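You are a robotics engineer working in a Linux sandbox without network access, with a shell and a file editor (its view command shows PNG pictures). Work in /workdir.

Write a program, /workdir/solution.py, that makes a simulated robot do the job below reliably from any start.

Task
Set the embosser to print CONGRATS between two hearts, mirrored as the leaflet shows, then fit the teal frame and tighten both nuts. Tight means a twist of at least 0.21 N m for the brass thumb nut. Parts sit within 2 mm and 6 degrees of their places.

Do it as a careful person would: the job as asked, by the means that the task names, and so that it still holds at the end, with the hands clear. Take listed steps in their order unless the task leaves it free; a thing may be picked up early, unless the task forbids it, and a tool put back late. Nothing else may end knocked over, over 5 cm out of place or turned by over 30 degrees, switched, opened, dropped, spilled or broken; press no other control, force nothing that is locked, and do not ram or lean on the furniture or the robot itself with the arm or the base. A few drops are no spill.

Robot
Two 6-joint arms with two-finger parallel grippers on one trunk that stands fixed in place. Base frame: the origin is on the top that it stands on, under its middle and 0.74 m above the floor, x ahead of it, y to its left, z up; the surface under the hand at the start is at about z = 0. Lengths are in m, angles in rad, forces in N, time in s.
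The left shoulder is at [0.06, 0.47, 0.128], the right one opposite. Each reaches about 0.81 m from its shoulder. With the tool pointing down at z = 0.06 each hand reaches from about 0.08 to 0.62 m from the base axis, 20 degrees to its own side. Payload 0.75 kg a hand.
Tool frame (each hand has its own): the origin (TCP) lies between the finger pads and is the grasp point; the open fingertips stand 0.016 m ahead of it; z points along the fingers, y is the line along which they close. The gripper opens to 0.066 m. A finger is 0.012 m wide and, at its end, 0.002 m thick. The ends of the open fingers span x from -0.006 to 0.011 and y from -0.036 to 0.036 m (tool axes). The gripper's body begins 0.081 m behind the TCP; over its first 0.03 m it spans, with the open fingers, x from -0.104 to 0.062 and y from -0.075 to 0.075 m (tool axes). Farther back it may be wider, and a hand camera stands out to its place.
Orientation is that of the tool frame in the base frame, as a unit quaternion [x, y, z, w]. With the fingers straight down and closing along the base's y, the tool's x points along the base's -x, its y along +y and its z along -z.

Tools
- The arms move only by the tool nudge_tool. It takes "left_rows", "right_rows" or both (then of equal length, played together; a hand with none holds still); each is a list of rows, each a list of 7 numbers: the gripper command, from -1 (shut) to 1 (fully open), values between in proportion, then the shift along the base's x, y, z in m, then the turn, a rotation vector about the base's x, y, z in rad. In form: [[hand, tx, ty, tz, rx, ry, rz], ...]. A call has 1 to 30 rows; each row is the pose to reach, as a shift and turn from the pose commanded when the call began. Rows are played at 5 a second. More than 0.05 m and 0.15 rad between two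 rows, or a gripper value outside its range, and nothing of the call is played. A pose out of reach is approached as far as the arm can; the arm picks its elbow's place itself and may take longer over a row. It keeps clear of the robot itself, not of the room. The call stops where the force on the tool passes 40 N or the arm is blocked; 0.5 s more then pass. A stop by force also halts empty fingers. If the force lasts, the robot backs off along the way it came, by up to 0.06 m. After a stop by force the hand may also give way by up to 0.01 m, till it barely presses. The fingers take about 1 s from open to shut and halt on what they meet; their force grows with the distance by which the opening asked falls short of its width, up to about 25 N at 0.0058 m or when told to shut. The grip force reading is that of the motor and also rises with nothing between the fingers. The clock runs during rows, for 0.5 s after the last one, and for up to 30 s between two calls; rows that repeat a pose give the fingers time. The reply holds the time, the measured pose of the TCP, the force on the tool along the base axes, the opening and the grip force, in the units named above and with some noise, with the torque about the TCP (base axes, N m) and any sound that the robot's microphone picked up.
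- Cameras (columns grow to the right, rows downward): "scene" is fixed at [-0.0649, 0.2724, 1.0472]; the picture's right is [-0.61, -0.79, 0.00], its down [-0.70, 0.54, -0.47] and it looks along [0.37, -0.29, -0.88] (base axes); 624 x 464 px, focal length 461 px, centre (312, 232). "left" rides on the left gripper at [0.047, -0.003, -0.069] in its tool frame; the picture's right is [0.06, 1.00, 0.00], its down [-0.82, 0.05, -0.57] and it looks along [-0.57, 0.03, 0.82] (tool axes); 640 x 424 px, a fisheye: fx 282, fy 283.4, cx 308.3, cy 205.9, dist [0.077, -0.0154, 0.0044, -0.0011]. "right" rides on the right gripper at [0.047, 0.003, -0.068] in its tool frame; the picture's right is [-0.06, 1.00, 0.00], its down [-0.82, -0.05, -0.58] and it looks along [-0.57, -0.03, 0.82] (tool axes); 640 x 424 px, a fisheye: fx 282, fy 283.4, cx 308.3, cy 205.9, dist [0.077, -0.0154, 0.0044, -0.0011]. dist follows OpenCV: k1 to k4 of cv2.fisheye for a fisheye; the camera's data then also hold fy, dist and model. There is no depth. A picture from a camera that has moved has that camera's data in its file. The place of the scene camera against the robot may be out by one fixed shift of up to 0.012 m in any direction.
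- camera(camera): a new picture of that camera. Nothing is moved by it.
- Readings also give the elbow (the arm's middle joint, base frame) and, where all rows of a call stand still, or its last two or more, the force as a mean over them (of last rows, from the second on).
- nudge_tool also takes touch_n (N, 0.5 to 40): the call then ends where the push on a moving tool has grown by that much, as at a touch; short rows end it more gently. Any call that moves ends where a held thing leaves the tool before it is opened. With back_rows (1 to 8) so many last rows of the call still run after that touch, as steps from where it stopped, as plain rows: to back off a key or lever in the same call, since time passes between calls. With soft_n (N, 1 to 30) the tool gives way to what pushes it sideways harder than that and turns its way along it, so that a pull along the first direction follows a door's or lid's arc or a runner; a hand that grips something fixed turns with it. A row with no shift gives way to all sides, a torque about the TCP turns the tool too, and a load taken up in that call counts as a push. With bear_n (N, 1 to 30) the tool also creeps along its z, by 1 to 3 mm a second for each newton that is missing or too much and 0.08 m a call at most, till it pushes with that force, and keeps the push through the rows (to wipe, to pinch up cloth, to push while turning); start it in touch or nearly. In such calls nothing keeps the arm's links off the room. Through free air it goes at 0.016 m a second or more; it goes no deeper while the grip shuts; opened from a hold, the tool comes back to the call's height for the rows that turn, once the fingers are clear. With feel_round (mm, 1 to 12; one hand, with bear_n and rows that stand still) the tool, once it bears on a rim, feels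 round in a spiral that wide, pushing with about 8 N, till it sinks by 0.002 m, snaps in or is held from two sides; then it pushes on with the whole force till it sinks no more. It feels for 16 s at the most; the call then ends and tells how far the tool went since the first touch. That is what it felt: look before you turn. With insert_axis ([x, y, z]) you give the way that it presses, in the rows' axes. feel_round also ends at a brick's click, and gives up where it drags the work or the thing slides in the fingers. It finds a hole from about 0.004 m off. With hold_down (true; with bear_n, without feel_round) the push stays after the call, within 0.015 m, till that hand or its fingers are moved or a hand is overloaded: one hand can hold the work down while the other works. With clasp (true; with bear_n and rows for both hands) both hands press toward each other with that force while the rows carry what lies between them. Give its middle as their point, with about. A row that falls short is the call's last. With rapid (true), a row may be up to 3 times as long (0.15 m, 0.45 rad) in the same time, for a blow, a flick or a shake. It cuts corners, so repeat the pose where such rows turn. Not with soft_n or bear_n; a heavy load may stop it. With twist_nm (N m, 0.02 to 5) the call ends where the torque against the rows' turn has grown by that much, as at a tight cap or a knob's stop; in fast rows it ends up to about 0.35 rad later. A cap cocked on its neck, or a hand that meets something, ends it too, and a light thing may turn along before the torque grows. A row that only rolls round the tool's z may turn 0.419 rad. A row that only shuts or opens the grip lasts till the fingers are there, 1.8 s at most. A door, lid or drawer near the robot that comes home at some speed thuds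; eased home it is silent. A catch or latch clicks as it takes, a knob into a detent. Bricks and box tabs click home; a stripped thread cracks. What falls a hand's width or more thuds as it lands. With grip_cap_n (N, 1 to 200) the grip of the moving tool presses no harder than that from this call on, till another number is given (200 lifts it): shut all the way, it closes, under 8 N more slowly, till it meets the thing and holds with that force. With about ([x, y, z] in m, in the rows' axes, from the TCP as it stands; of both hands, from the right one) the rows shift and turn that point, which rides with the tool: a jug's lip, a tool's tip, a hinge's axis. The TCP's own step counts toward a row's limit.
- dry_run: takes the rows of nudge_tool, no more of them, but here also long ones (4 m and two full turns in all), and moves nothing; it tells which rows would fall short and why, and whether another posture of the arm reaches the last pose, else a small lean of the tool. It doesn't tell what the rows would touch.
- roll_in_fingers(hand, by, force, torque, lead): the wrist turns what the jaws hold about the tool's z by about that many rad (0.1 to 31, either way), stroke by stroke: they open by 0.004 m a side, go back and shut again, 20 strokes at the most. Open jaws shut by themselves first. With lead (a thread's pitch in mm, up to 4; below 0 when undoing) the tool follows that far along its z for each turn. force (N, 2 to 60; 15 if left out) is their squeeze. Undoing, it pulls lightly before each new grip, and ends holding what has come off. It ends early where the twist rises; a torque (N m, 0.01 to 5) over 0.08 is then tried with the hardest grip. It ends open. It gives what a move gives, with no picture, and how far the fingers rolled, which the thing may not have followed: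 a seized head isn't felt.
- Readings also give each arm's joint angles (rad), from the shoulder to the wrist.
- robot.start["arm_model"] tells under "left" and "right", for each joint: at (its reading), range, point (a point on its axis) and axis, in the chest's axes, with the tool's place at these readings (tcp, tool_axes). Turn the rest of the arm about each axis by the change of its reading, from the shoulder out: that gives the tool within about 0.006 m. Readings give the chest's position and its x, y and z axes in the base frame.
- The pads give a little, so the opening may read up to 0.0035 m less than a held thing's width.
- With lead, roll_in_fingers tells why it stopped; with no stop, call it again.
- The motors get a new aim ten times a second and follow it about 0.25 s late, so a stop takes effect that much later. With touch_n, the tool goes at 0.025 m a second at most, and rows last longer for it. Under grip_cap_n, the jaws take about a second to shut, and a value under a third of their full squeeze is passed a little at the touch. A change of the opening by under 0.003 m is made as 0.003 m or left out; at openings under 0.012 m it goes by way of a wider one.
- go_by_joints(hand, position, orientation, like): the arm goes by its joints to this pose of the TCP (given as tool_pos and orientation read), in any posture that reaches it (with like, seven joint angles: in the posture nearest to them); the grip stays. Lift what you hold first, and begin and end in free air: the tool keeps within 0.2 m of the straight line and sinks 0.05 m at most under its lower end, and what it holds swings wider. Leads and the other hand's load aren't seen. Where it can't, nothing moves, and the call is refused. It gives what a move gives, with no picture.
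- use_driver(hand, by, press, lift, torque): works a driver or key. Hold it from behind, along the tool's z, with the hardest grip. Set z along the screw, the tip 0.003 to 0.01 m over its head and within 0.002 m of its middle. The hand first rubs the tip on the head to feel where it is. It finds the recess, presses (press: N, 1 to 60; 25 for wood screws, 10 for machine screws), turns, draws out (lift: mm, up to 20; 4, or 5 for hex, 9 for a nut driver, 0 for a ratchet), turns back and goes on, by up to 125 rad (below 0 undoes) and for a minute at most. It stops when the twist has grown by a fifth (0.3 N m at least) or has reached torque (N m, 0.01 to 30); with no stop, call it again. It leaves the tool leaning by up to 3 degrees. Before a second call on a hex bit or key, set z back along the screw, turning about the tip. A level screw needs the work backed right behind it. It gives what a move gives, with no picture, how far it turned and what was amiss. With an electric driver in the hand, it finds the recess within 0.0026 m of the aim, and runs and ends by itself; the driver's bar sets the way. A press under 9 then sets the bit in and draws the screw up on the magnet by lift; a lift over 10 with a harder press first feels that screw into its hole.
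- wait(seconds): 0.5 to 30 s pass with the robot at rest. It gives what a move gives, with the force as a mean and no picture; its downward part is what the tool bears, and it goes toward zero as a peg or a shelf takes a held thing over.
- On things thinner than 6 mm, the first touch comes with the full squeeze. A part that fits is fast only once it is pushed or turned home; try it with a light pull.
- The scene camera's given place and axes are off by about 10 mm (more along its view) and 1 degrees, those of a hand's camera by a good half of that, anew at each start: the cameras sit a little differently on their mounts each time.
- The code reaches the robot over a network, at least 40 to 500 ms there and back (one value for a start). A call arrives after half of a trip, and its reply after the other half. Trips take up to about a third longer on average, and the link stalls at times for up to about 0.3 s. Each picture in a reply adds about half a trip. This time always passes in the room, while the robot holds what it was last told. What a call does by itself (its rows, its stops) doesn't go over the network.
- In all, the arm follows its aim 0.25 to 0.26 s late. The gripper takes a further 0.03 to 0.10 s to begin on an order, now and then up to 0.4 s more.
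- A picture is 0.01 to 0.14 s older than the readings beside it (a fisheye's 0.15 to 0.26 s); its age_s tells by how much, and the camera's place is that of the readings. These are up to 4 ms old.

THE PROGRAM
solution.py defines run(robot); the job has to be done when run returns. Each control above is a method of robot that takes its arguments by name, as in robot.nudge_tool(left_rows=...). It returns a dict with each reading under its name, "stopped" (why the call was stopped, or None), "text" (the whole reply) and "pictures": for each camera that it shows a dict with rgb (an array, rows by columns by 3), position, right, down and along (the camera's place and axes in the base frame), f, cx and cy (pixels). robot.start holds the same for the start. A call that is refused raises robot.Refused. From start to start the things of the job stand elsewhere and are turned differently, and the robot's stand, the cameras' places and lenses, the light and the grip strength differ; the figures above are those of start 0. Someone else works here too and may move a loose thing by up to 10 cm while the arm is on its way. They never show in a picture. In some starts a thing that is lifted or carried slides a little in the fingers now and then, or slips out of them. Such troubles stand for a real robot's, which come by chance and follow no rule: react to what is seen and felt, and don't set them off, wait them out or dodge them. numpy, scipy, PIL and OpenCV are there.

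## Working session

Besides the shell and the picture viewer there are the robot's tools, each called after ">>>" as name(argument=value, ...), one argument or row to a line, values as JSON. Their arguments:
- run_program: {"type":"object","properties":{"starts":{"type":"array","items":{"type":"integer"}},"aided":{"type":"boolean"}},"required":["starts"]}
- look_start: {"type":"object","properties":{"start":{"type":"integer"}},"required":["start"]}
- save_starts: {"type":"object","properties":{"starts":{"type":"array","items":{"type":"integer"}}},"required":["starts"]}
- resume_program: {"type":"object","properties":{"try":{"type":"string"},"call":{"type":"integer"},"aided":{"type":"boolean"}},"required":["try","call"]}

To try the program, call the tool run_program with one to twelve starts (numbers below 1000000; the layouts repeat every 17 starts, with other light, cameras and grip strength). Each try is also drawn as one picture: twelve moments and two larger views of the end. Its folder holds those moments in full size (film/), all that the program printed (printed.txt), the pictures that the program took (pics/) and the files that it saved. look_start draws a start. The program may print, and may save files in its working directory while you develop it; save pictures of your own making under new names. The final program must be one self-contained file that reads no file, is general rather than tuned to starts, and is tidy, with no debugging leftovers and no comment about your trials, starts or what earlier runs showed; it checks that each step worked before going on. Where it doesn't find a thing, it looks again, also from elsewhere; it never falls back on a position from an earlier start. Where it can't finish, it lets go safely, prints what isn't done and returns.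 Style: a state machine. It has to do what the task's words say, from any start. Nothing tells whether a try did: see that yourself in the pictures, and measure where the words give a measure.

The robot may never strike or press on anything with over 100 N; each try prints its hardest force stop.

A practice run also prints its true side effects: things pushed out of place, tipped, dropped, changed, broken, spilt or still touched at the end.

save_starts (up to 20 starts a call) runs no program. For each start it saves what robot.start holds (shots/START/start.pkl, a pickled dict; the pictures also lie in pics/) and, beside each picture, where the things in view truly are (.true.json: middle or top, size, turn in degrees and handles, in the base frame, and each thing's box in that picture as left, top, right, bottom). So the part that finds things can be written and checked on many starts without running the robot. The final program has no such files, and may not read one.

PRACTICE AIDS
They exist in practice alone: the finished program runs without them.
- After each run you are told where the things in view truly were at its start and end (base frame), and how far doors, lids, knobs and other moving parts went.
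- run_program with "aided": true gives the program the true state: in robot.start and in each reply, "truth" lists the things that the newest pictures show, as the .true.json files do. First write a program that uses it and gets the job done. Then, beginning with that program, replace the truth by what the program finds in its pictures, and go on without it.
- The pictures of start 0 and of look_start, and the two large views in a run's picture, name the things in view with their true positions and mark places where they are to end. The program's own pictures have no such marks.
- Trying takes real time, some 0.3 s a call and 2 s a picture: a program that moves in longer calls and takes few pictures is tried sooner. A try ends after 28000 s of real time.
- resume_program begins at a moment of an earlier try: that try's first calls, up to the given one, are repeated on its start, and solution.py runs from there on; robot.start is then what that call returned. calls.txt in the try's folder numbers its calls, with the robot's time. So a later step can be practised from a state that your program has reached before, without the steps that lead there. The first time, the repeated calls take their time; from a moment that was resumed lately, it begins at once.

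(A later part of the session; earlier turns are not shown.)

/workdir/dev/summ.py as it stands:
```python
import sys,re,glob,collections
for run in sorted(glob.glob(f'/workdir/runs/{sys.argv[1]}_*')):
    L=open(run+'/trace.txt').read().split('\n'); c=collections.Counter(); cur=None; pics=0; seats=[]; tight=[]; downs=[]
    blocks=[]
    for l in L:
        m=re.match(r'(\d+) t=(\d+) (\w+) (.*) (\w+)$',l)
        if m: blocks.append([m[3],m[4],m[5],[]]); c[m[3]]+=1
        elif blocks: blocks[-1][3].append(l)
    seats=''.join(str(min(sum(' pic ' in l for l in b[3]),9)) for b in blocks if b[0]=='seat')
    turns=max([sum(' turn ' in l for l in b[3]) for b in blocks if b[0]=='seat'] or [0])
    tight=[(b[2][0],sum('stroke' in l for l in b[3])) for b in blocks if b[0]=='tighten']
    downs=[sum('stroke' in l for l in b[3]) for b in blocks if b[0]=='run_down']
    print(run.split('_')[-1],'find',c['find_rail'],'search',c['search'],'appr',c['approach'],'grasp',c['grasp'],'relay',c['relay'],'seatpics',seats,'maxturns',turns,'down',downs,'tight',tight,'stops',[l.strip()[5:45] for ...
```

>>> run_program(
  starts=[160,161,162,163,164,165,166,167,168,169,170,172],
)

```text
start 160: the program ran to its end; ended at 1408 s after 616 calls; force stops 0; side effects: none; picture: runs/044_start160/film.png
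truly, at the start (base frame, m): embosser rail middle [0.355, -0.181, 0.021], turned -84.0 degrees; heart tile middle [0.251, -0.18, 0.013], turned -143.0 degrees; letter c tile middle [0.211, -0.428, 0.013], turned -33.0 degrees; letter o tile middle [0.139, -0.213, 0.013], turned -131.0 degrees; letter n tile middle [0.182, 0.054, 0.013], turned 150.0 degrees; letter g tile middle [0.241, -0.006, 0.013], turned -6.0 degrees; letter r tile middle [0.306, -0.438, 0.013], turned 150.0 degrees; letter a tile middle [0.353, -0.456, 0.013], turned -148.0 degrees; letter t tile middle [0.497, -0.486, 0.013], turned -20.0 degrees; letter s tile middle [0.415, 0.099, 0.013], turned -122.0 degrees; heart tile middle [0.145, -0.132, 0.013], turned 14.0 degrees; clamp frame middle [0.443, -0.195, 0.005], turned -90.0 degrees; brass thumb nut middle [0.44, 0.003, 0.009], turned 176.0 degrees; brass thumb nut middle [0.408, -0.485, 0.009], turned 143.0 degrees; brass bush middle [0.367, 0.184, 0.027], turned -90.0 degrees; spacer sleeve middle [0.429, 0.184, 0.066], turned -90.0 degrees
truly, at the end (base frame, m): embosser rail middle [0.347, -0.182, 0.021], turned -84.0 degrees; heart tile middle [0.357, -0.276, 0.027], turned -84.0 degrees; letter c tile middle [0.355, -0.255, 0.027], turned -84.0 degrees; letter o tile middle [0.352, -0.234, 0.027], turned 96.0 degrees; letter n tile middle [0.35, -0.214, 0.027], turned 96.0 degrees; letter g tile middle [0.348, -0.193, 0.027], turned -84.0 degrees; letter r tile middle [0.346, -0.172, 0.027], turned -84.0 degrees; letter a tile middle [0.344, -0.151, 0.027], turned -84.0 degrees; letter t tile middle [0.342, -0.13, 0.027], turned -84.0 degrees; letter s tile middle [0.34, -0.109, 0.027], turned 96.0 degrees; heart tile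 middle [0.338, -0.088, 0.027], turned -84.0 degrees; clamp frame middle [0.348, -0.181, 0.025], turned -84.0 degrees; brass thumb nut middle [0.333, -0.04, 0.039], turned 113.0 degrees; brass thumb nut middle [0.362, -0.324, 0.039], turned -38.0 degrees; bearing plate middle [0.243, 0.425, 0.005], turned -90.0 degrees; steel thumb nut middle [0.283, 0.565, 0.009], turned 90.0 degrees
truly, parts that move: pink fudge box inner wall turns from 90 (shut) to 0 (open) degrees: -0 at the start, -0 to -0 on the way, -0 at the end
the right nut holds a twist of 0.28 N m
the left nut holds a twist of 0.28 N m
the job is done
errors [array([-0.3,  0.2, -0.4,  0.1,  0.4,  1. ]), array([-0. , -0.2, -0.2,  0.5, -0.5, -3.6])] clock 1407.5

start 161: the program ran to its end; ended at 1538 s after 601 calls; force stops 0; side effects: none; picture: runs/044_start161/film.png
truly, at the start (base frame, m): embosser rail middle [0.307, -0.14, 0.021], turned -88.0 degrees; heart tile middle [0.085, -0.124, 0.013], turned -25.0 degrees; letter c tile middle [0.204, -0.154, 0.013], turned 103.0 degrees; letter o tile middle [0.07, -0.281, 0.013], turned -179.0 degrees; letter n tile middle [0.128, -0.136, 0.013], turned 175.0 degrees; letter g tile middle [0.164, 0.099, 0.013], turned 20.0 degrees; letter r tile middle [0.238, -0.262, 0.013], turned -174.0 degrees; letter a tile middle [0.211, -0.112, 0.013], turned 109.0 degrees; letter t tile middle [0.23, -0.445, 0.013], turned 157.0 degrees; letter s tile middle [0.252, 0.063, 0.013], turned 31.0 degrees; heart tile middle [0.145, -0.081, 0.013], turned 58.0 degrees; clamp frame middle [0.394, -0.143, 0.005], turned -92.0 degrees; brass thumb nut middle [0.323, 0.095, 0.009], turned 88.0 degrees; brass thumb nut middle [0.415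, -0.404, 0.009], turned 68.0 degrees; spacer sleeve middle [0.379, 0.234, 0.066], turned -90.0 degrees; brass bush middle [0.317, 0.234, 0.027], turned -90.0 degrees
truly, at the end (base frame, m): embosser rail middle [0.307, -0.139, 0.021], turned -88.0 degrees; heart tile middle [0.303, -0.045, 0.027], turned -87.0 degrees; letter c tile middle [0.31, -0.213, 0.027], turned -88.0 degrees; letter o tile middle [0.309, -0.192, 0.027], turned 92.0 degrees; letter n tile middle [0.308, -0.171, 0.027], turned 92.0 degrees; letter g tile middle [0.307, -0.15, 0.027], turned -88.0 degrees; letter r tile middle [0.306, -0.129, 0.027], turned -87.0 degrees; letter a tile middle [0.305, -0.108, 0.027], turned -88.0 degrees; letter t tile middle [0.305, -0.087, 0.027], turned -87.0 degrees; letter s tile middle [0.304, -0.066, 0.027], turned 92.0 degrees; heart tile middle [0.311, -0.234, 0.027], turned -88.0 degrees; clamp frame middle [0.307, -0.139, 0.025], turned -88.0 degrees; brass thumb nut middle [0.301, 0.003, 0.039], turned 23.0 degrees; brass thumb nut middle [0.313, -0.282, 0.039], turned -176.0 degrees; letter p tile middle [0.343, -0.35, 0.013], turned -97.0 degrees; brass bush middle [0.317, 0.296, 0.027], turned -90.0 degrees
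truly, parts that move: pink fudge box inner wall turns from 90 (shut) to 0 (open) degrees: -0 at the start, -0 to -0 on the way, -0 at the end
the right nut holds a twist of 0.28 N m
the left nut holds a twist of 0.28 N m
the job is done
errors [array([-0.4,  0. , -0.6,  1. ,  1.7,  1.2]), array([ 1.4,  0.8, -0.6, -4.5,  1. ,  1.6])] clock 1537.8

start 162: the program ran to its end; ended at 1688 s after 720 calls; force stops 0; side effects: none; picture: runs/044_start162/film.png
truly, at the start (base frame, m): embosser rail middle [0.319, -0.169, 0.021], turned -88.0 degrees; heart tile middle [0.163, -0.049, 0.013], turned 27.0 degrees; letter c tile middle [0.187, -0.185, 0.013], turned 54.0 degrees; letter o tile middle [0.043, -0.204, 0.013], turned 0.0 degrees; letter n tile middle [0.232, -0.133, 0.013], turned 80.0 degrees; letter g tile middle [0.21, -0.08, 0.013], turned 63.0 degrees; letter r tile middle [0.144, -0.366, 0.013], turned -46.0 degrees; letter a tile middle [0.194, 0.059, 0.013], turned 13.0 degrees; letter t tile middle [0.181, -0.246, 0.013], turned -158.0 degrees; letter s tile middle [0.236, 0.035, 0.013], turned -157.0 degrees; heart tile middle [0.211, -0.473, 0.013], turned 116.0 degrees; clamp frame middle [0.4, -0.189, 0.005], turned -91.0 degrees; brass thumb nut middle [0.307, 0.069, 0.009], turned 85.0 degrees; brass thumb nut middle [0.414, -0.405, 0.009], turned 115.0 degrees; paper crimper leaflet middle [0.539, 0.425, 0.133], turned -90.0 degrees; hand wheel middle [0.403, 0.425, 0.014], turned 90.0 degrees
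truly, at the end (base frame, m): embosser rail middle [0.32, -0.169, 0.021], turned -88.0 degrees; heart tile middle [0.323, -0.263, 0.027], turned -88.0 degrees; letter c tile middle [0.322, -0.243, 0.027], turned -88.0 degrees; letter o tile middle [0.321, -0.221, 0.027], turned -88.0 degrees; letter n tile middle [0.321, -0.201, 0.027], turned 92.0 degrees; letter g tile middle [0.32, -0.179, 0.027], turned -88.0 degrees; letter r tile middle [0.319, -0.159, 0.027], turned -88.0 degrees; letter a tile middle [0.318, -0.138, 0.027], turned -88.0 degrees; letter t tile middle [0.318, -0.117, 0.027], turned -88.0 degrees; letter s tile middle [0.318, -0.096, 0.027], turned 92.0 degrees; heart tile middle [0.316, -0.075, 0.027], turned -88.0 degrees; clamp frame middle [0.319, -0.169, 0.025], turned -88.0 degrees; brass thumb nut middle [0.315, -0.026, 0.039], turned -27.0 degrees; brass thumb nut middle [0.325, -0.312, 0.039], turned -67.0 degrees; idle roller middle [0.379, 0.604, 0.061], turned -90.0 degrees; letter p tile middle [0.343, -0.4, 0.013], turned -97.0 degrees
the right nut holds a twist of 0.24 N m
the left nut holds a twist of 0.28 N m
the job is done
errors [array([ 0.8,  0.3, -0.5, -2.1, -0.2, -2.1]), array([-0.3, -0. , -0.5,  0.7,  0.1,  3.5])] clock 1688.1

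start 163: the program ran to its end; ended at 1665 s after 662 calls; force stops 0; side effects: none; picture: runs/044_start163/film.png
truly, at the start (base frame, m): embosser rail middle [0.358, -0.175, 0.021], turned -87.0 degrees; heart tile middle [0.273, 0.137, 0.013], turned 170.0 degrees; letter c tile middle [0.457, -0.507, 0.013], turned -123.0 degrees; letter o tile middle [0.229, -0.245, 0.013], turned 102.0 degrees; letter n tile middle [0.318, 0.024, 0.013], turned -21.0 degrees; letter g tile middle [0.336, 0.115, 0.013], turned -31.0 degrees; letter r tile middle [0.16, -0.139, 0.013], turned 152.0 degrees; letter a tile middle [0.226, -0.149, 0.013], turned 46.0 degrees; letter t tile middle [0.162, -0.331, 0.013], turned 124.0 degrees; letter s tile middle [0.26, -0.095, 0.013], turned 48.0 degrees; heart tile middle [0.251, -0.504, 0.013], turned -5.0 degrees; clamp frame middle [0.449, -0.186, 0.005], turned -90.0 degrees; brass thumb nut middle [0.403, 0.051, 0.009], turned -123.0 degrees; brass thumb nut middle [0.356, -0.466, 0.009], turned 92.0 degrees; idle roller middle [0.429, 0.604, 0.061], turned -90.0 degrees; hand wheel middle [0.453, 0.425, 0.014], turned 90.0 degrees
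truly, at the end (base frame, m): embosser rail middle [0.356, -0.174, 0.021], turned -87.0 degrees; heart tile middle [0.351, -0.08, 0.027], turned -87.0 degrees; letter c tile middle [0.36, -0.247, 0.027], turned -87.0 degrees; letter o tile middle [0.359, -0.226, 0.027], turned 93.0 degrees; letter n tile middle [0.357, -0.205, 0.027], turned -87.0 degrees; letter g tile middle [0.357, -0.184, 0.027], turned -87.0 degrees; letter r tile middle [0.356, -0.164, 0.027], turned -87.0 degrees; letter a tile middle [0.355, -0.142, 0.027], turned -87.0 degrees; letter t tile middle [0.354, -0.122, 0.027], turned -87.0 degrees; letter s tile middle [0.352, -0.101, 0.027], turned -87.0 degrees; heart tile middle [0.361, -0.268, 0.027], turned -87.0 degrees; clamp frame middle [0.356, -0.173, 0.025], turned -87.0 degrees; brass thumb nut middle [0.349, -0.031, 0.039], turned 153.0 degrees; brass thumb nut middle [0.363, -0.317, 0.039], turned -84.0 degrees; bearing plate middle [0.243, 0.425, 0.005], turned -90.0 degrees; steel thumb nut middle [0.283, 0.565, 0.009], turned 90.0 degrees
truly, parts that move: pink fudge box inner wall turns from 90 (shut) to 0 (open) degrees: -0 at the start, -0 to -0 on the way, -0 at the end; pink fudge box left front ear turns from 90 (shut) to 0 (open) degrees: -0 at the start, -0 to -0 on the way, -0 at the end
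the right nut holds a twist of 0.28 N m
the left nut holds a twist of 0.28 N m
the job is done
errors [array([-1.1, -0.1, -0.3,  3.7, -1.3, -0.6]), array([ 1.1,  0.1, -0.1, -4.3, -1.1,  1.5])] clock 1664.8

start 164: the program ran to its end; ended at 1502 s after 637 calls; force stops 0; side effects: none; picture: runs/044_start164/film.png
truly, at the start (base frame, m): embosser rail middle [0.365, -0.081, 0.021], turned 94.0 degrees; heart tile middle [0.134, -0.093, 0.013], turned -25.0 degrees; letter c tile middle [0.219, -0.224, 0.013], turned -35.0 degrees; letter o tile middle [0.296, -0.106, 0.013], turned 154.0 degrees; letter n tile middle [0.327, 0.129, 0.013], turned 178.0 degrees; letter g tile middle [0.276, -0.209, 0.013], turned -57.0 degrees; letter r tile middle [0.221, -0.344, 0.013], turned -157.0 degrees; letter a tile middle [0.268, -0.409, 0.013], turned -19.0 degrees; letter t tile middle [0.388, -0.355, 0.013], turned 136.0 degrees; letter s tile middle [0.256, -0.019, 0.013], turned -146.0 degrees; heart tile middle [0.196, -0.109, 0.013], turned 37.0 degrees; clamp frame middle [0.477, -0.122, 0.005], turned -96.0 degrees; brass thumb nut middle [0.585, 0.172, 0.009], turned -168.0 degrees; brass thumb nut middle [0.503, -0.414, 0.009], turned 92.0 degrees; letter e tile middle [0.288, -0.265, 0.013], turned -86.0 degrees; brass bush middle [0.417, 0.234, 0.027], turned -90.0 degrees
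truly, at the end (base frame, m): embosser rail middle [0.362, -0.08, 0.021], turned 95.0 degrees; heart tile middle [0.354, 0.014, 0.027], turned -85.0 degrees; letter c tile middle [0.368, -0.153, 0.027], turned -85.0 degrees; letter o tile middle [0.366, -0.133, 0.027], turned 95.0 degrees; letter n tile middle [0.364, -0.112, 0.027], turned 95.0 degrees; letter g tile middle [0.363, -0.091, 0.027], turned -85.0 degrees; letter r tile middle [0.362, -0.07, 0.027], turned -86.0 degrees; letter a tile middle [0.36, -0.049, 0.027], turned -85.0 degrees; letter t tile middle [0.358, -0.028, 0.027], turned -85.0 degrees; letter s tile middle [0.356, -0.008, 0.027], turned 94.0 degrees; heart tile middle [0.37, -0.175, 0.027], turned -85.0 degrees; clamp frame middle [0.362, -0.08, 0.025], turned -86.0 degrees; brass thumb nut middle [0.351, 0.062, 0.039], turned -159.0 degrees; brass thumb nut middle [0.374, -0.223, 0.039], turned -82.0 degrees; bearing plate middle [0.293, 0.475, 0.005], turned -90.0 degrees; steel thumb nut middle [0.333, 0.615, 0.009], turned 90.0 degrees
truly, parts that move: pink fudge box inner wall turns from 90 (shut) to 0 (open) degrees: -0 at the start, -0 to -0 on the way, -0 at the end; pink fudge box wall top turns from 90 (shut) to 0 (open) degrees: -0 at the start, -0 to -0 on the way, -0 at the end
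the right nut holds a twist of 0.28 N m
the left nut holds a twist of 0.28 N m
the job is done
errors [array([ 1.9, -0.1, -0.1, -4.3, -2. ,  0.4]), array([ 0.5,  0.5, -0.9, -2.5,  0.6,  2.3])] clock 1502.1

start 165: the program ran to its end; ended at 1338 s after 605 calls; force stops 0; side effects: none; picture: runs/044_start165/film.png
truly, at the start (base frame, m): embosser rail middle [0.364, -0.134, 0.021], turned -88.0 degrees; heart tile middle [0.26, -0.012, 0.013], turned 3.0 degrees; letter c tile middle [0.175, -0.258, 0.013], turned 53.0 degrees; letter o tile middle [0.555, -0.422, 0.013], turned 34.0 degrees; letter n tile middle [0.374, 0.08, 0.013], turned 173.0 degrees; letter g tile middle [0.189, -0.122, 0.013], turned 48.0 degrees; letter r tile middle [0.266, -0.43, 0.013], turned 4.0 degrees; letter a tile middle [0.269, -0.334, 0.013], turned -88.0 degrees; letter t tile middle [0.501, -0.475, 0.013], turned -98.0 degrees; letter s tile middle [0.271, 0.053, 0.013], turned -75.0 degrees; heart tile middle [0.134, -0.084, 0.013], turned 167.0 degrees; clamp frame middle [0.443, -0.145, 0.005], turned -90.0 degrees; brass thumb nut middle [0.441, 0.108, 0.009], turned 105.0 degrees; brass thumb nut middle [0.336, -0.405, 0.009], turned -100.0 degrees; hand wheel middle [0.453, 0.475, 0.014], turned 90.0 degrees; paper crimper leaflet middle [0.589, 0.475, 0.133], turned -90.0 degrees
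truly, at the end (base frame, m): embosser rail middle [0.352, -0.131, 0.021], turned -87.0 degrees; heart tile middle [0.357, -0.225, 0.027], turned -87.0 degrees; letter c tile middle [0.356, -0.204, 0.027], turned -87.0 degrees; letter o tile middle [0.355, -0.183, 0.027], turned 93.0 degrees; letter n tile middle [0.354, -0.162, 0.027], turned 93.0 degrees; letter g tile middle [0.353, -0.141, 0.027], turned -87.0 degrees; letter r tile middle [0.351, -0.121, 0.027], turned -87.0 degrees; letter a tile middle [0.35, -0.099, 0.027], turned -86.0 degrees; letter t tile middle [0.35, -0.078, 0.027], turned -87.0 degrees; letter s tile middle [0.348, -0.058, 0.027], turned -87.0 degrees; heart tile middle [0.347, -0.036, 0.027], turned -87.0 degrees; clamp frame middle [0.352, -0.13, 0.025], turned -87.0 degrees; brass thumb nut middle [0.345, 0.012, 0.039], turned 46.0 degrees; brass thumb nut middle [0.36, -0.273, 0.039], turned 71.0 degrees; bearing plate middle [0.243, 0.475, 0.005], turned -90.0 degrees; steel thumb nut middle [0.283, 0.335, 0.009], turned 90.0 degrees
truly, parts that move: pink fudge box inner wall turns from 90 (shut) to 0 (open) degrees: -0 at the start, -0 to -0 on the way, -0 at the end; pink fudge box wall top turns from 90 (shut) to 0 (open) degrees: -0 at the start, -0 to -0 on the way, -0 at the end; pink fudge box left front ear turns from 90 (shut) to 0 (open) degrees: -0 at the start, -0 to -0 on the way, -0 at the end
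the right nut holds a twist of 0.28 N m
the left nut holds a twist of 0.28 N m
the job is done
errors [array([-0.5,  0.3, -0.7,  0.4,  1.7, -5.3]), array([ 1.2, -0.1, -0.1, -2.5, -1.2,  1.9])] clock 1338.3

start 166: the program ran to its end; ended at 1467 s after 696 calls; force stops 0; side effects: none; picture: runs/044_start166/film.png
truly, at the start (base frame, m): embosser rail middle [0.323, -0.154, 0.021], turned -92.0 degrees; heart tile middle [0.323, 0.053, 0.013], turned -108.0 degrees; letter c tile middle [0.025, -0.094, 0.013], turned 75.0 degrees; letter o tile middle [0.361, -0.503, 0.013], turned 84.0 degrees; letter n tile middle [0.244, 0.07, 0.013], turned -114.0 degrees; letter g tile middle [0.202, -0.225, 0.013], turned 70.0 degrees; letter r tile middle [0.2, -0.447, 0.013], turned -161.0 degrees; letter a tile middle [0.385, -0.439, 0.013], turned -107.0 degrees; letter t tile middle [0.25, -0.216, 0.013], turned 76.0 degrees; letter s tile middle [0.233, -0.073, 0.013], turned 91.0 degrees; heart tile middle [0.161, -0.158, 0.013], turned 40.0 degrees; clamp frame middle [0.393, -0.145, 0.005], turned -90.0 degrees; brass thumb nut middle [0.464, 0.12, 0.009], turned 7.0 degrees; brass thumb nut middle [0.411, -0.361, 0.009], turned 76.0 degrees; letter p tile middle [0.343, -0.35, 0.013], turned -97.0 degrees; spacer sleeve middle [0.379, 0.234, 0.066], turned -90.0 degrees
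truly, at the end (base frame, m): embosser rail middle [0.32, -0.154, 0.021], turned -92.0 degrees; heart tile middle [0.323, -0.059, 0.027], turned -92.0 degrees; letter c tile middle [0.317, -0.227, 0.027], turned -92.0 degrees; letter o tile middle [0.317, -0.206, 0.027], turned 88.0 degrees; letter n tile middle [0.318, -0.185, 0.027], turned 88.0 degrees; letter g tile middle [0.319, -0.164, 0.027], turned -92.0 degrees; letter r tile middle [0.32, -0.143, 0.027], turned -92.0 degrees; letter a tile middle [0.321, -0.122, 0.027], turned -92.0 degrees; letter t tile middle [0.321, -0.101, 0.027], turned -92.0 degrees; letter s tile middle [0.322, -0.08, 0.027], turned 88.0 degrees; heart tile middle [0.316, -0.248, 0.027], turned -92.0 degrees; clamp frame middle [0.32, -0.153, 0.025], turned 88.0 degrees; brass thumb nut middle [0.325, -0.011, 0.039], turned -103.0 degrees; brass thumb nut middle [0.314, -0.297, 0.039], turned -112.0 degrees; hand wheel middle [0.403, 0.475, 0.014], turned 90.0 degrees; drive roller middle [0.379, 0.296, 0.068], turned -90.0 degrees
truly, parts that move: pink fudge box inner wall turns from 90 (shut) to 0 (open) degrees: -0 at the start, -0 to -0 on the way, -0 at the end; pink fudge box left front ear turns from 90 (shut) to 0 (open) degrees: -0 at the start, -0 to -0 on the way, -0 at the end
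the right nut holds a twist of 0.28 N m
the left nut holds a twist of 0.26 N m
the job is done
errors [array([ 2.9,  0.6, -0.3, -6.5, -1.1,  0.2]), array([ 0.7,  1. , -1.4, -3.2,  2.4,  1.8])] clock 1466.8

start 167: the program ran to its end; ended at 1359 s after 648 calls; force stops 0; side effects: none; picture: runs/044_start167/film.png
truly, at the start (base frame, m): embosser rail middle [0.295, -0.152, 0.021], turned -90.0 degrees; heart tile middle [0.161, -0.185, 0.013], turned -8.0 degrees; letter c tile middle [0.229, -0.344, 0.013], turned 136.0 degrees; letter o tile middle [0.217, -0.181, 0.013], turned 24.0 degrees; letter n tile middle [0.187, 0.06, 0.013], turned 120.0 degrees; letter g tile middle [0.424, 0.093, 0.013], turned 23.0 degrees; letter r tile middle [0.189, -0.131, 0.013], turned -25.0 degrees; letter a tile middle [0.22, -0.035, 0.013], turned -98.0 degrees; letter t tile middle [0.162, -0.36, 0.013], turned 125.0 degrees; letter s tile middle [0.146, -0.012, 0.013], turned 141.0 degrees; heart tile middle [0.388, 0.138, 0.013], turned -110.0 degrees; clamp frame middle [0.398, -0.163, 0.005], turned -88.0 degrees; brass thumb nut middle [0.287, 0.092, 0.009], turned 128.0 degrees; brass thumb nut middle [0.395, -0.398, 0.009], turned -142.0 degrees; letter p tile middle [0.343, -0.35, 0.013], turned -97.0 degrees; spacer sleeve middle [0.379, 0.234, 0.066], turned -90.0 degrees
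truly, at the end (base frame, m): embosser rail middle [0.287, -0.147, 0.021], turned -88.0 degrees; heart tile middle [0.29, -0.242, 0.027], turned -88.0 degrees; letter c tile middle [0.289, -0.221, 0.027], turned -88.0 degrees; letter o tile middle [0.289, -0.2, 0.027], turned -88.0 degrees; letter n tile middle [0.287, -0.179, 0.027], turned 92.0 degrees; letter g tile middle [0.287, -0.158, 0.027], turned -88.0 degrees; letter r tile middle [0.286, -0.137, 0.027], turned -88.0 degrees; letter a tile middle [0.285, -0.116, 0.027], turned -88.0 degrees; letter t tile middle [0.285, -0.095, 0.027], turned -88.0 degrees; letter s tile middle [0.284, -0.074, 0.027], turned 92.0 degrees; heart tile middle [0.283, -0.053, 0.027], turned -88.0 degrees; clamp frame middle [0.286, -0.147, 0.025], turned -88.0 degrees; brass thumb nut middle [0.282, -0.004, 0.039], turned 127.0 degrees; brass thumb nut middle [0.291, -0.29, 0.039], turned 34.0 degrees; drive roller middle [0.379, 0.296, 0.068], turned -90.0 degrees; bearing plate middle [0.193, 0.475, 0.005], turned -90.0 degrees
truly, parts that move: pink fudge box inner wall turns from 90 (shut) to 0 (open) degrees: -0 at the start, -0 to -0 on the way, -0 at the end
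the right nut holds a twist of 0.28 N m
the left nut holds a twist of 0.28 N m
the job is done
errors [array([-1.3, -0.1, -0.1,  4.3,  0.1, -0.5]), array([ 0.1, -0.6,  0.9, -1.9,  0.6,  2.3])] clock 1358.5

start 168: the program ran to its end; ended at 1768 s after 891 calls; force stops 0; side effects: none; picture: runs/044_start168/film.png
truly, at the start (base frame, m): embosser rail middle [0.301, -0.256, 0.021], turned -85.0 degrees; heart tile middle [0.258, 0.138, 0.013], turned -81.0 degrees; letter c tile middle [0.256, 0.019, 0.013], turned 59.0 degrees; letter o tile middle [0.191, -0.317, 0.013], turned 135.0 degrees; letter n tile middle [0.106, -0.188, 0.013], turned -40.0 degrees; letter g tile middle [0.082, -0.312, 0.013], turned 160.0 degrees; letter r tile middle [0.188, -0.221, 0.013], turned 6.0 degrees; letter a tile middle [0.316, -0.526, 0.013], turned 85.0 degrees; letter t tile middle [0.252, -0.526, 0.013], turned -31.0 degrees; letter s tile middle [0.159, -0.159, 0.013], turned 10.0 degrees; heart tile middle [0.208, -0.074, 0.013], turned 141.0 degrees; clamp frame middle [0.399, -0.279, 0.005], turned -90.0 degrees; brass thumb nut middle [0.346, 0.039, 0.009], turned 71.0 degrees; brass thumb nut middle [0.469, -0.502, 0.009], turned -147.0 degrees; idle roller middle [0.379, 0.554, 0.061], turned -90.0 degrees; paper crimper leaflet middle [0.539, 0.375, 0.133], turned -90.0 degrees
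truly, at the end (base frame, m): embosser rail middle [0.301, -0.259, 0.021], turned -85.0 degrees; heart tile middle [0.292, -0.165, 0.027], turned -85.0 degrees; letter c tile middle [0.307, -0.331, 0.027], turned -85.0 degrees; letter o tile middle [0.305, -0.311, 0.027], turned -85.0 degrees; letter n tile middle [0.303, -0.29, 0.027], turned -85.0 degrees; letter g tile middle [0.301, -0.269, 0.027], turned -85.0 degrees; letter r tile middle [0.299, -0.248, 0.027], turned -85.0 degrees; letter a tile middle [0.298, -0.227, 0.027], turned -85.0 degrees; letter t tile middle [0.295, -0.206, 0.027], turned -85.0 degrees; letter s tile middle [0.293, -0.185, 0.027], turned -85.0 degrees; heart tile middle [0.309, -0.352, 0.027], turned -85.0 degrees; clamp frame middle [0.3, -0.258, 0.025], turned -85.0 degrees; brass thumb nut middle [0.287, -0.116, 0.039], turned 41.0 degrees; brass thumb nut middle [0.314, -0.401, 0.039], turned 62.0 degrees; idle roller middle [0.379, 0.554, 0.061], turned -90.0 degrees; brass bush middle [0.317, 0.554, 0.027], turned -90.0 degrees
the right nut holds a twist of 0.28 N m
the left nut holds a twist of 0.28 N m
the job is done
errors [array([ 1.8,  0.1, -0.2, -3.8, -0.7,  1.8]), array([-2.1, -0.9,  0.6,  4.2,  1.7,  5. ])] clock 1768.0

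start 169: the program ran to its end; ended at 1799 s after 709 calls; force stops 0; side effects: none; picture: runs/044_start169/film.png
truly, at the start (base frame, m): embosser rail middle [0.403, -0.158, 0.021], turned -89.0 degrees; heart tile middle [0.232, -0.081, 0.013], turned -135.0 degrees; letter c tile middle [0.33, -0.128, 0.013], turned 48.0 degrees; letter o tile middle [0.367, -0.447, 0.013], turned -110.0 degrees; letter n tile middle [0.533, 0.11, 0.013], turned -153.0 degrees; letter g tile middle [0.453, 0.151, 0.013], turned -66.0 degrees; letter r tile middle [0.569, -0.435, 0.013], turned -160.0 degrees; letter a tile middle [0.295, -0.312, 0.013], turned 111.0 degrees; letter t tile middle [0.229, -0.432, 0.013], turned 170.0 degrees; letter s tile middle [0.337, 0.118, 0.013], turned -165.0 degrees; heart tile middle [0.296, -0.184, 0.013], turned 30.0 degrees; clamp frame middle [0.49, -0.159, 0.005], turned -83.0 degrees; brass thumb nut middle [0.427, 0.036, 0.009], turned 89.0 degrees; brass thumb nut middle [0.463, -0.422, 0.009], turned -171.0 degrees; letter e tile middle [0.288, -0.265, 0.013], turned -86.0 degrees; letter p tile middle [0.443, -0.35, 0.013], turned -97.0 degrees
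truly, at the end (base frame, m): embosser rail middle [0.4, -0.159, 0.021], turned -88.0 degrees; heart tile middle [0.397, -0.064, 0.027], turned -88.0 degrees; letter c tile middle [0.401, -0.232, 0.027], turned -88.0 degrees; letter o tile middle [0.401, -0.211, 0.027], turned -88.0 degrees; letter n tile middle [0.4, -0.19, 0.027], turned -88.0 degrees; letter g tile middle [0.4, -0.169, 0.027], turned -88.0 degrees; letter r tile middle [0.399, -0.148, 0.027], turned -88.0 degrees; letter a tile middle [0.398, -0.127, 0.027], turned -88.0 degrees; letter t tile middle [0.398, -0.106, 0.027], turned -88.0 degrees; letter s tile middle [0.397, -0.085, 0.027], turned 92.0 degrees; heart tile middle [0.402, -0.253, 0.027], turned -88.0 degrees; clamp frame middle [0.4, -0.158, 0.025], turned -88.0 degrees; brass thumb nut middle [0.395, -0.016, 0.039], turned 31.0 degrees; brass thumb nut middle [0.404, -0.302, 0.039], turned 7.0 degrees; bearing plate middle [0.293, 0.475, 0.005], turned -90.0 degrees; steel thumb nut middle [0.333, 0.335, 0.009], turned 90.0 degrees
truly, parts that move: pink fudge box inner wall turns from 90 (shut) to 0 (open) degrees: -0 at the start, -0 to -0 on the way, -0 at the end; pink fudge box wall top turns from 90 (shut) to 0 (open) degrees: -0 at the start, -0 to -0 on the way, -0 at the end; pink fudge box left front ear turns from 90 (shut) to 0 (open) degrees: -0 at the start, -0 to -0 on the way, -0 at the end
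the right nut holds a twist of 0.28 N m
the left nut holds a twist of 0.28 N m
the job is done
errors [array([ 0.1,  0. ,  0.2, -4. ,  1.7, -1.9]), array([ 1.4,  0.3, -1.2,  0. , -3. ,  1.8])] clock 1798.5

start 170: the program ran to its end; ended at 1536 s after 653 calls; force stops 0; side effects: none; picture: runs/044_start170/film.png
truly, at the start (base frame, m): embosser rail middle [0.312, -0.127, 0.021], turned -89.0 degrees; heart tile middle [0.224, -0.059, 0.013], turned 88.0 degrees; letter c tile middle [0.252, 0.169, 0.013], turned -141.0 degrees; letter o tile middle [0.213, -0.189, 0.013], turned -85.0 degrees; letter n tile middle [0.226, 0.067, 0.013], turned 113.0 degrees; letter g tile middle [0.25, 0.225, 0.013], turned -159.0 degrees; letter r tile middle [0.17, -0.336, 0.013], turned -38.0 degrees; letter a tile middle [0.094, -0.205, 0.013], turned -20.0 degrees; letter t tile middle [0.166, -0.389, 0.013], turned -26.0 degrees; letter s tile middle [0.146, -0.136, 0.013], turned -135.0 degrees; heart tile middle [0.103, 0.011, 0.013], turned -133.0 degrees; clamp frame middle [0.4, -0.142, 0.005], turned -88.0 degrees; brass thumb nut middle [0.292, 0.106, 0.009], turned -1.0 degrees; brass thumb nut middle [0.277, -0.343, 0.009], turned -9.0 degrees; paper crimper leaflet middle [0.539, 0.475, 0.133], turned -90.0 degrees; hand wheel middle [0.403, 0.475, 0.014], turned 90.0 degrees
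truly, at the end (base frame, m): embosser rail middle [0.301, -0.119, 0.021], turned -87.0 degrees; heart tile middle [0.307, -0.214, 0.027], turned -87.0 degrees; letter c tile middle [0.305, -0.193, 0.027], turned -87.0 degrees; letter o tile middle [0.304, -0.172, 0.027], turned -87.0 degrees; letter n tile middle [0.302, -0.151, 0.027], turned 93.0 degrees; letter g tile middle [0.301, -0.13, 0.027], turned -87.0 degrees; letter r tile middle [0.3, -0.109, 0.027], turned -87.0 degrees; letter a tile middle [0.299, -0.088, 0.027], turned -87.0 degrees; letter t tile middle [0.298, -0.067, 0.027], turned -87.0 degrees; letter s tile middle [0.296, -0.046, 0.027], turned 93.0 degrees; heart tile middle [0.295, -0.025, 0.027], turned -86.0 degrees; clamp frame middle [0.301, -0.119, 0.025], turned -87.0 degrees; brass thumb nut middle [0.293, 0.023, 0.039], turned -61.0 degrees; brass thumb nut middle [0.309, -0.262, 0.039], turned 17.0 degrees; hand wheel middle [0.403, 0.475, 0.014], turned 90.0 degrees; drive roller middle [0.379, 0.296, 0.068], turned -90.0 degrees
truly, parts that move: pink fudge box inner wall turns from 90 (shut) to 0 (open) degrees: -0 at the start, -0 to -0 on the way, -0 at the end
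GRASP: stopped in row 7 (right hand): the held thing left the tool; the commanded pose is now the measured one
the right nut holds a twist of 0.28 N m
the left nut holds a twist of 0.28 N m
the job is done
errors [array([ 1.1,  0. , -0.2, -2.2,  1.3, -2.8]), array([-0.6,  0. , -0.1,  0.6,  3. ,  1.2])] clock 1535.8

start 172: the program ran to its end; ended at 1786 s after 757 calls; force stops 0; side effects: none; picture: runs/044_start172/film.png
truly, at the start (base frame, m): embosser rail middle [0.401, -0.161, 0.021], turned -99.0 degrees; heart tile middle [0.242, 0.044, 0.013], turned 11.0 degrees; letter c tile middle [0.24, -0.204, 0.013], turned 9.0 degrees; letter o tile middle [0.504, -0.404, 0.013], turned -119.0 degrees; letter n tile middle [0.56, 0.083, 0.013], turned -43.0 degrees; letter g tile middle [0.217, -0.058, 0.013], turned 122.0 degrees; letter r tile middle [0.414, -0.444, 0.013], turned -101.0 degrees; letter a tile middle [0.306, -0.225, 0.013], turned -9.0 degrees; letter t tile middle [0.38, -0.38, 0.013], turned -116.0 degrees; letter s tile middle [0.463, 0.088, 0.013], turned 12.0 degrees; heart tile middle [0.331, -0.462, 0.013], turned 115.0 degrees; clamp frame middle [0.493, -0.195, 0.005], turned -90.0 degrees; brass thumb nut middle [0.505, 0.053, 0.009], turned -86.0 degrees; brass thumb nut middle [0.516, -0.474, 0.009], turned 28.0 degrees; idle roller middle [0.479, 0.604, 0.061], turned -90.0 degrees; hand wheel middle [0.503, 0.425, 0.014], turned 90.0 degrees
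truly, at the end (base frame, m): embosser rail middle [0.391, -0.161, 0.021], turned -97.0 degrees; heart tile middle [0.403, -0.068, 0.027], turned -97.0 degrees; letter c tile middle [0.382, -0.234, 0.027], turned -97.0 degrees; letter o tile middle [0.385, -0.213, 0.027], turned -97.0 degrees; letter n tile middle [0.387, -0.193, 0.027], turned 83.0 degrees; letter g tile middle [0.39, -0.172, 0.027], turned -97.0 degrees; letter r tile middle [0.393, -0.15, 0.027], turned -97.0 degrees; letter a tile middle [0.395, -0.13, 0.027], turned -97.0 degrees; letter t tile middle [0.398, -0.109, 0.027], turned -97.0 degrees; letter s tile middle [0.401, -0.088, 0.027], turned -97.0 degrees; heart tile middle [0.38, -0.255, 0.027], turned -97.0 degrees; clamp frame middle [0.392, -0.16, 0.025], turned -97.0 degrees; brass thumb nut middle [0.41, -0.019, 0.039], turned -122.0 degrees; brass thumb nut middle [0.373, -0.303, 0.039], turned -169.0 degrees; bearing plate middle [0.293, 0.425, 0.005], turned -90.0 degrees; letter e tile middle [0.288, -0.315, 0.013], turned -86.0 degrees
truly, parts that move: pink fudge box inner wall turns from 90 (shut) to 0 (open) degrees: -0 at the start, -0 to -0 on the way, -0 at the end
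the right nut holds a twist of 0.24 N m
the left nut holds a twist of 0.28 N m
the job is done
errors [array([ 0.4,  0.2, -0.7,  2.2, -2.4, -0.7]), array([-1.4, -0.5,  0.4,  0.3,  1.3, -1.7])] clock 1785.4
```

```bash
cd /workdir; python3 dev/summ.py 044 2>&1 | cut -c1-220 | head -60; ls runs/044_start170 | head -20
```

```text
start160 find 1 search 3 appr 16 grasp 15 relay 2 seatpics 1111111211325 maxturns 14 down [13, 15] tight [('r', 8), ('r', 8)] stops []
start161 find 1 search 6 appr 14 grasp 13 relay 0 seatpics 1111111111623 maxturns 13 down [14, 14] tight [('r', 8), ('l', 8)] stops []
start162 find 1 search 1 appr 18 grasp 16 relay 3 seatpics 21114111211222 maxturns 26 down [14, 15] tight [('r', 16), ('l', 8)] stops []
start163 find 1 search 3 appr 17 grasp 15 relay 2 seatpics 1111111131223 maxturns 11 down [14, 14] tight [('r', 8), ('l', 8)] stops []
start164 find 1 search 0 appr 14 grasp 14 relay 1 seatpics 2131232112922 maxturns 20 down [14, 15] tight [('r', 8), ('l', 8)] stops []
start165 find 1 search 0 appr 14 grasp 14 relay 1 seatpics 1111212121222 maxturns 15 down [14, 15] tight [('r', 8), ('l', 8)] stops []
start166 find 1 search 9 appr 17 grasp 16 relay 3 seatpics 1142121311422 maxturns 28 down [14, 12] tight [('r', 8), ('l', 10)] stops []
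start167 find 1 search 0 appr 16 grasp 16 relay 3 seatpics 2221111141222 maxturns 23 down [14, 14] tight [('r', 8), ('l', 8)] stops []
start168 find 1 search 0 appr 15 grasp 15 relay 2 seatpics 1111111111322 maxturns 5 down [67, 15] tight [('r', 8), ('r', 8)] stops []
start169 find 1 search 7 appr 18 grasp 17 relay 4 seatpics 1111112113322 maxturns 16 down [14, 15] tight [('r', 8), ('r', 8)] stops []
start170 find 1 search 3 appr 22 grasp 20 relay 6 seatpics 1111121111222 maxturns 9 down [14, 14] tight [('r', 8), ('l', 8)] stops ['stopped in row 7 (right hand): the held ']
start172 find 2 search 0 appr 16 grasp 16 relay 3 seatpics 111111111923216 maxturns 61 down [14, 16] tight [('r', 14), ('r', 8)] stops []
calls.txt
ck
film
film.png
log.pkl
pics
printed.txt
solution.py
trace.txt
```

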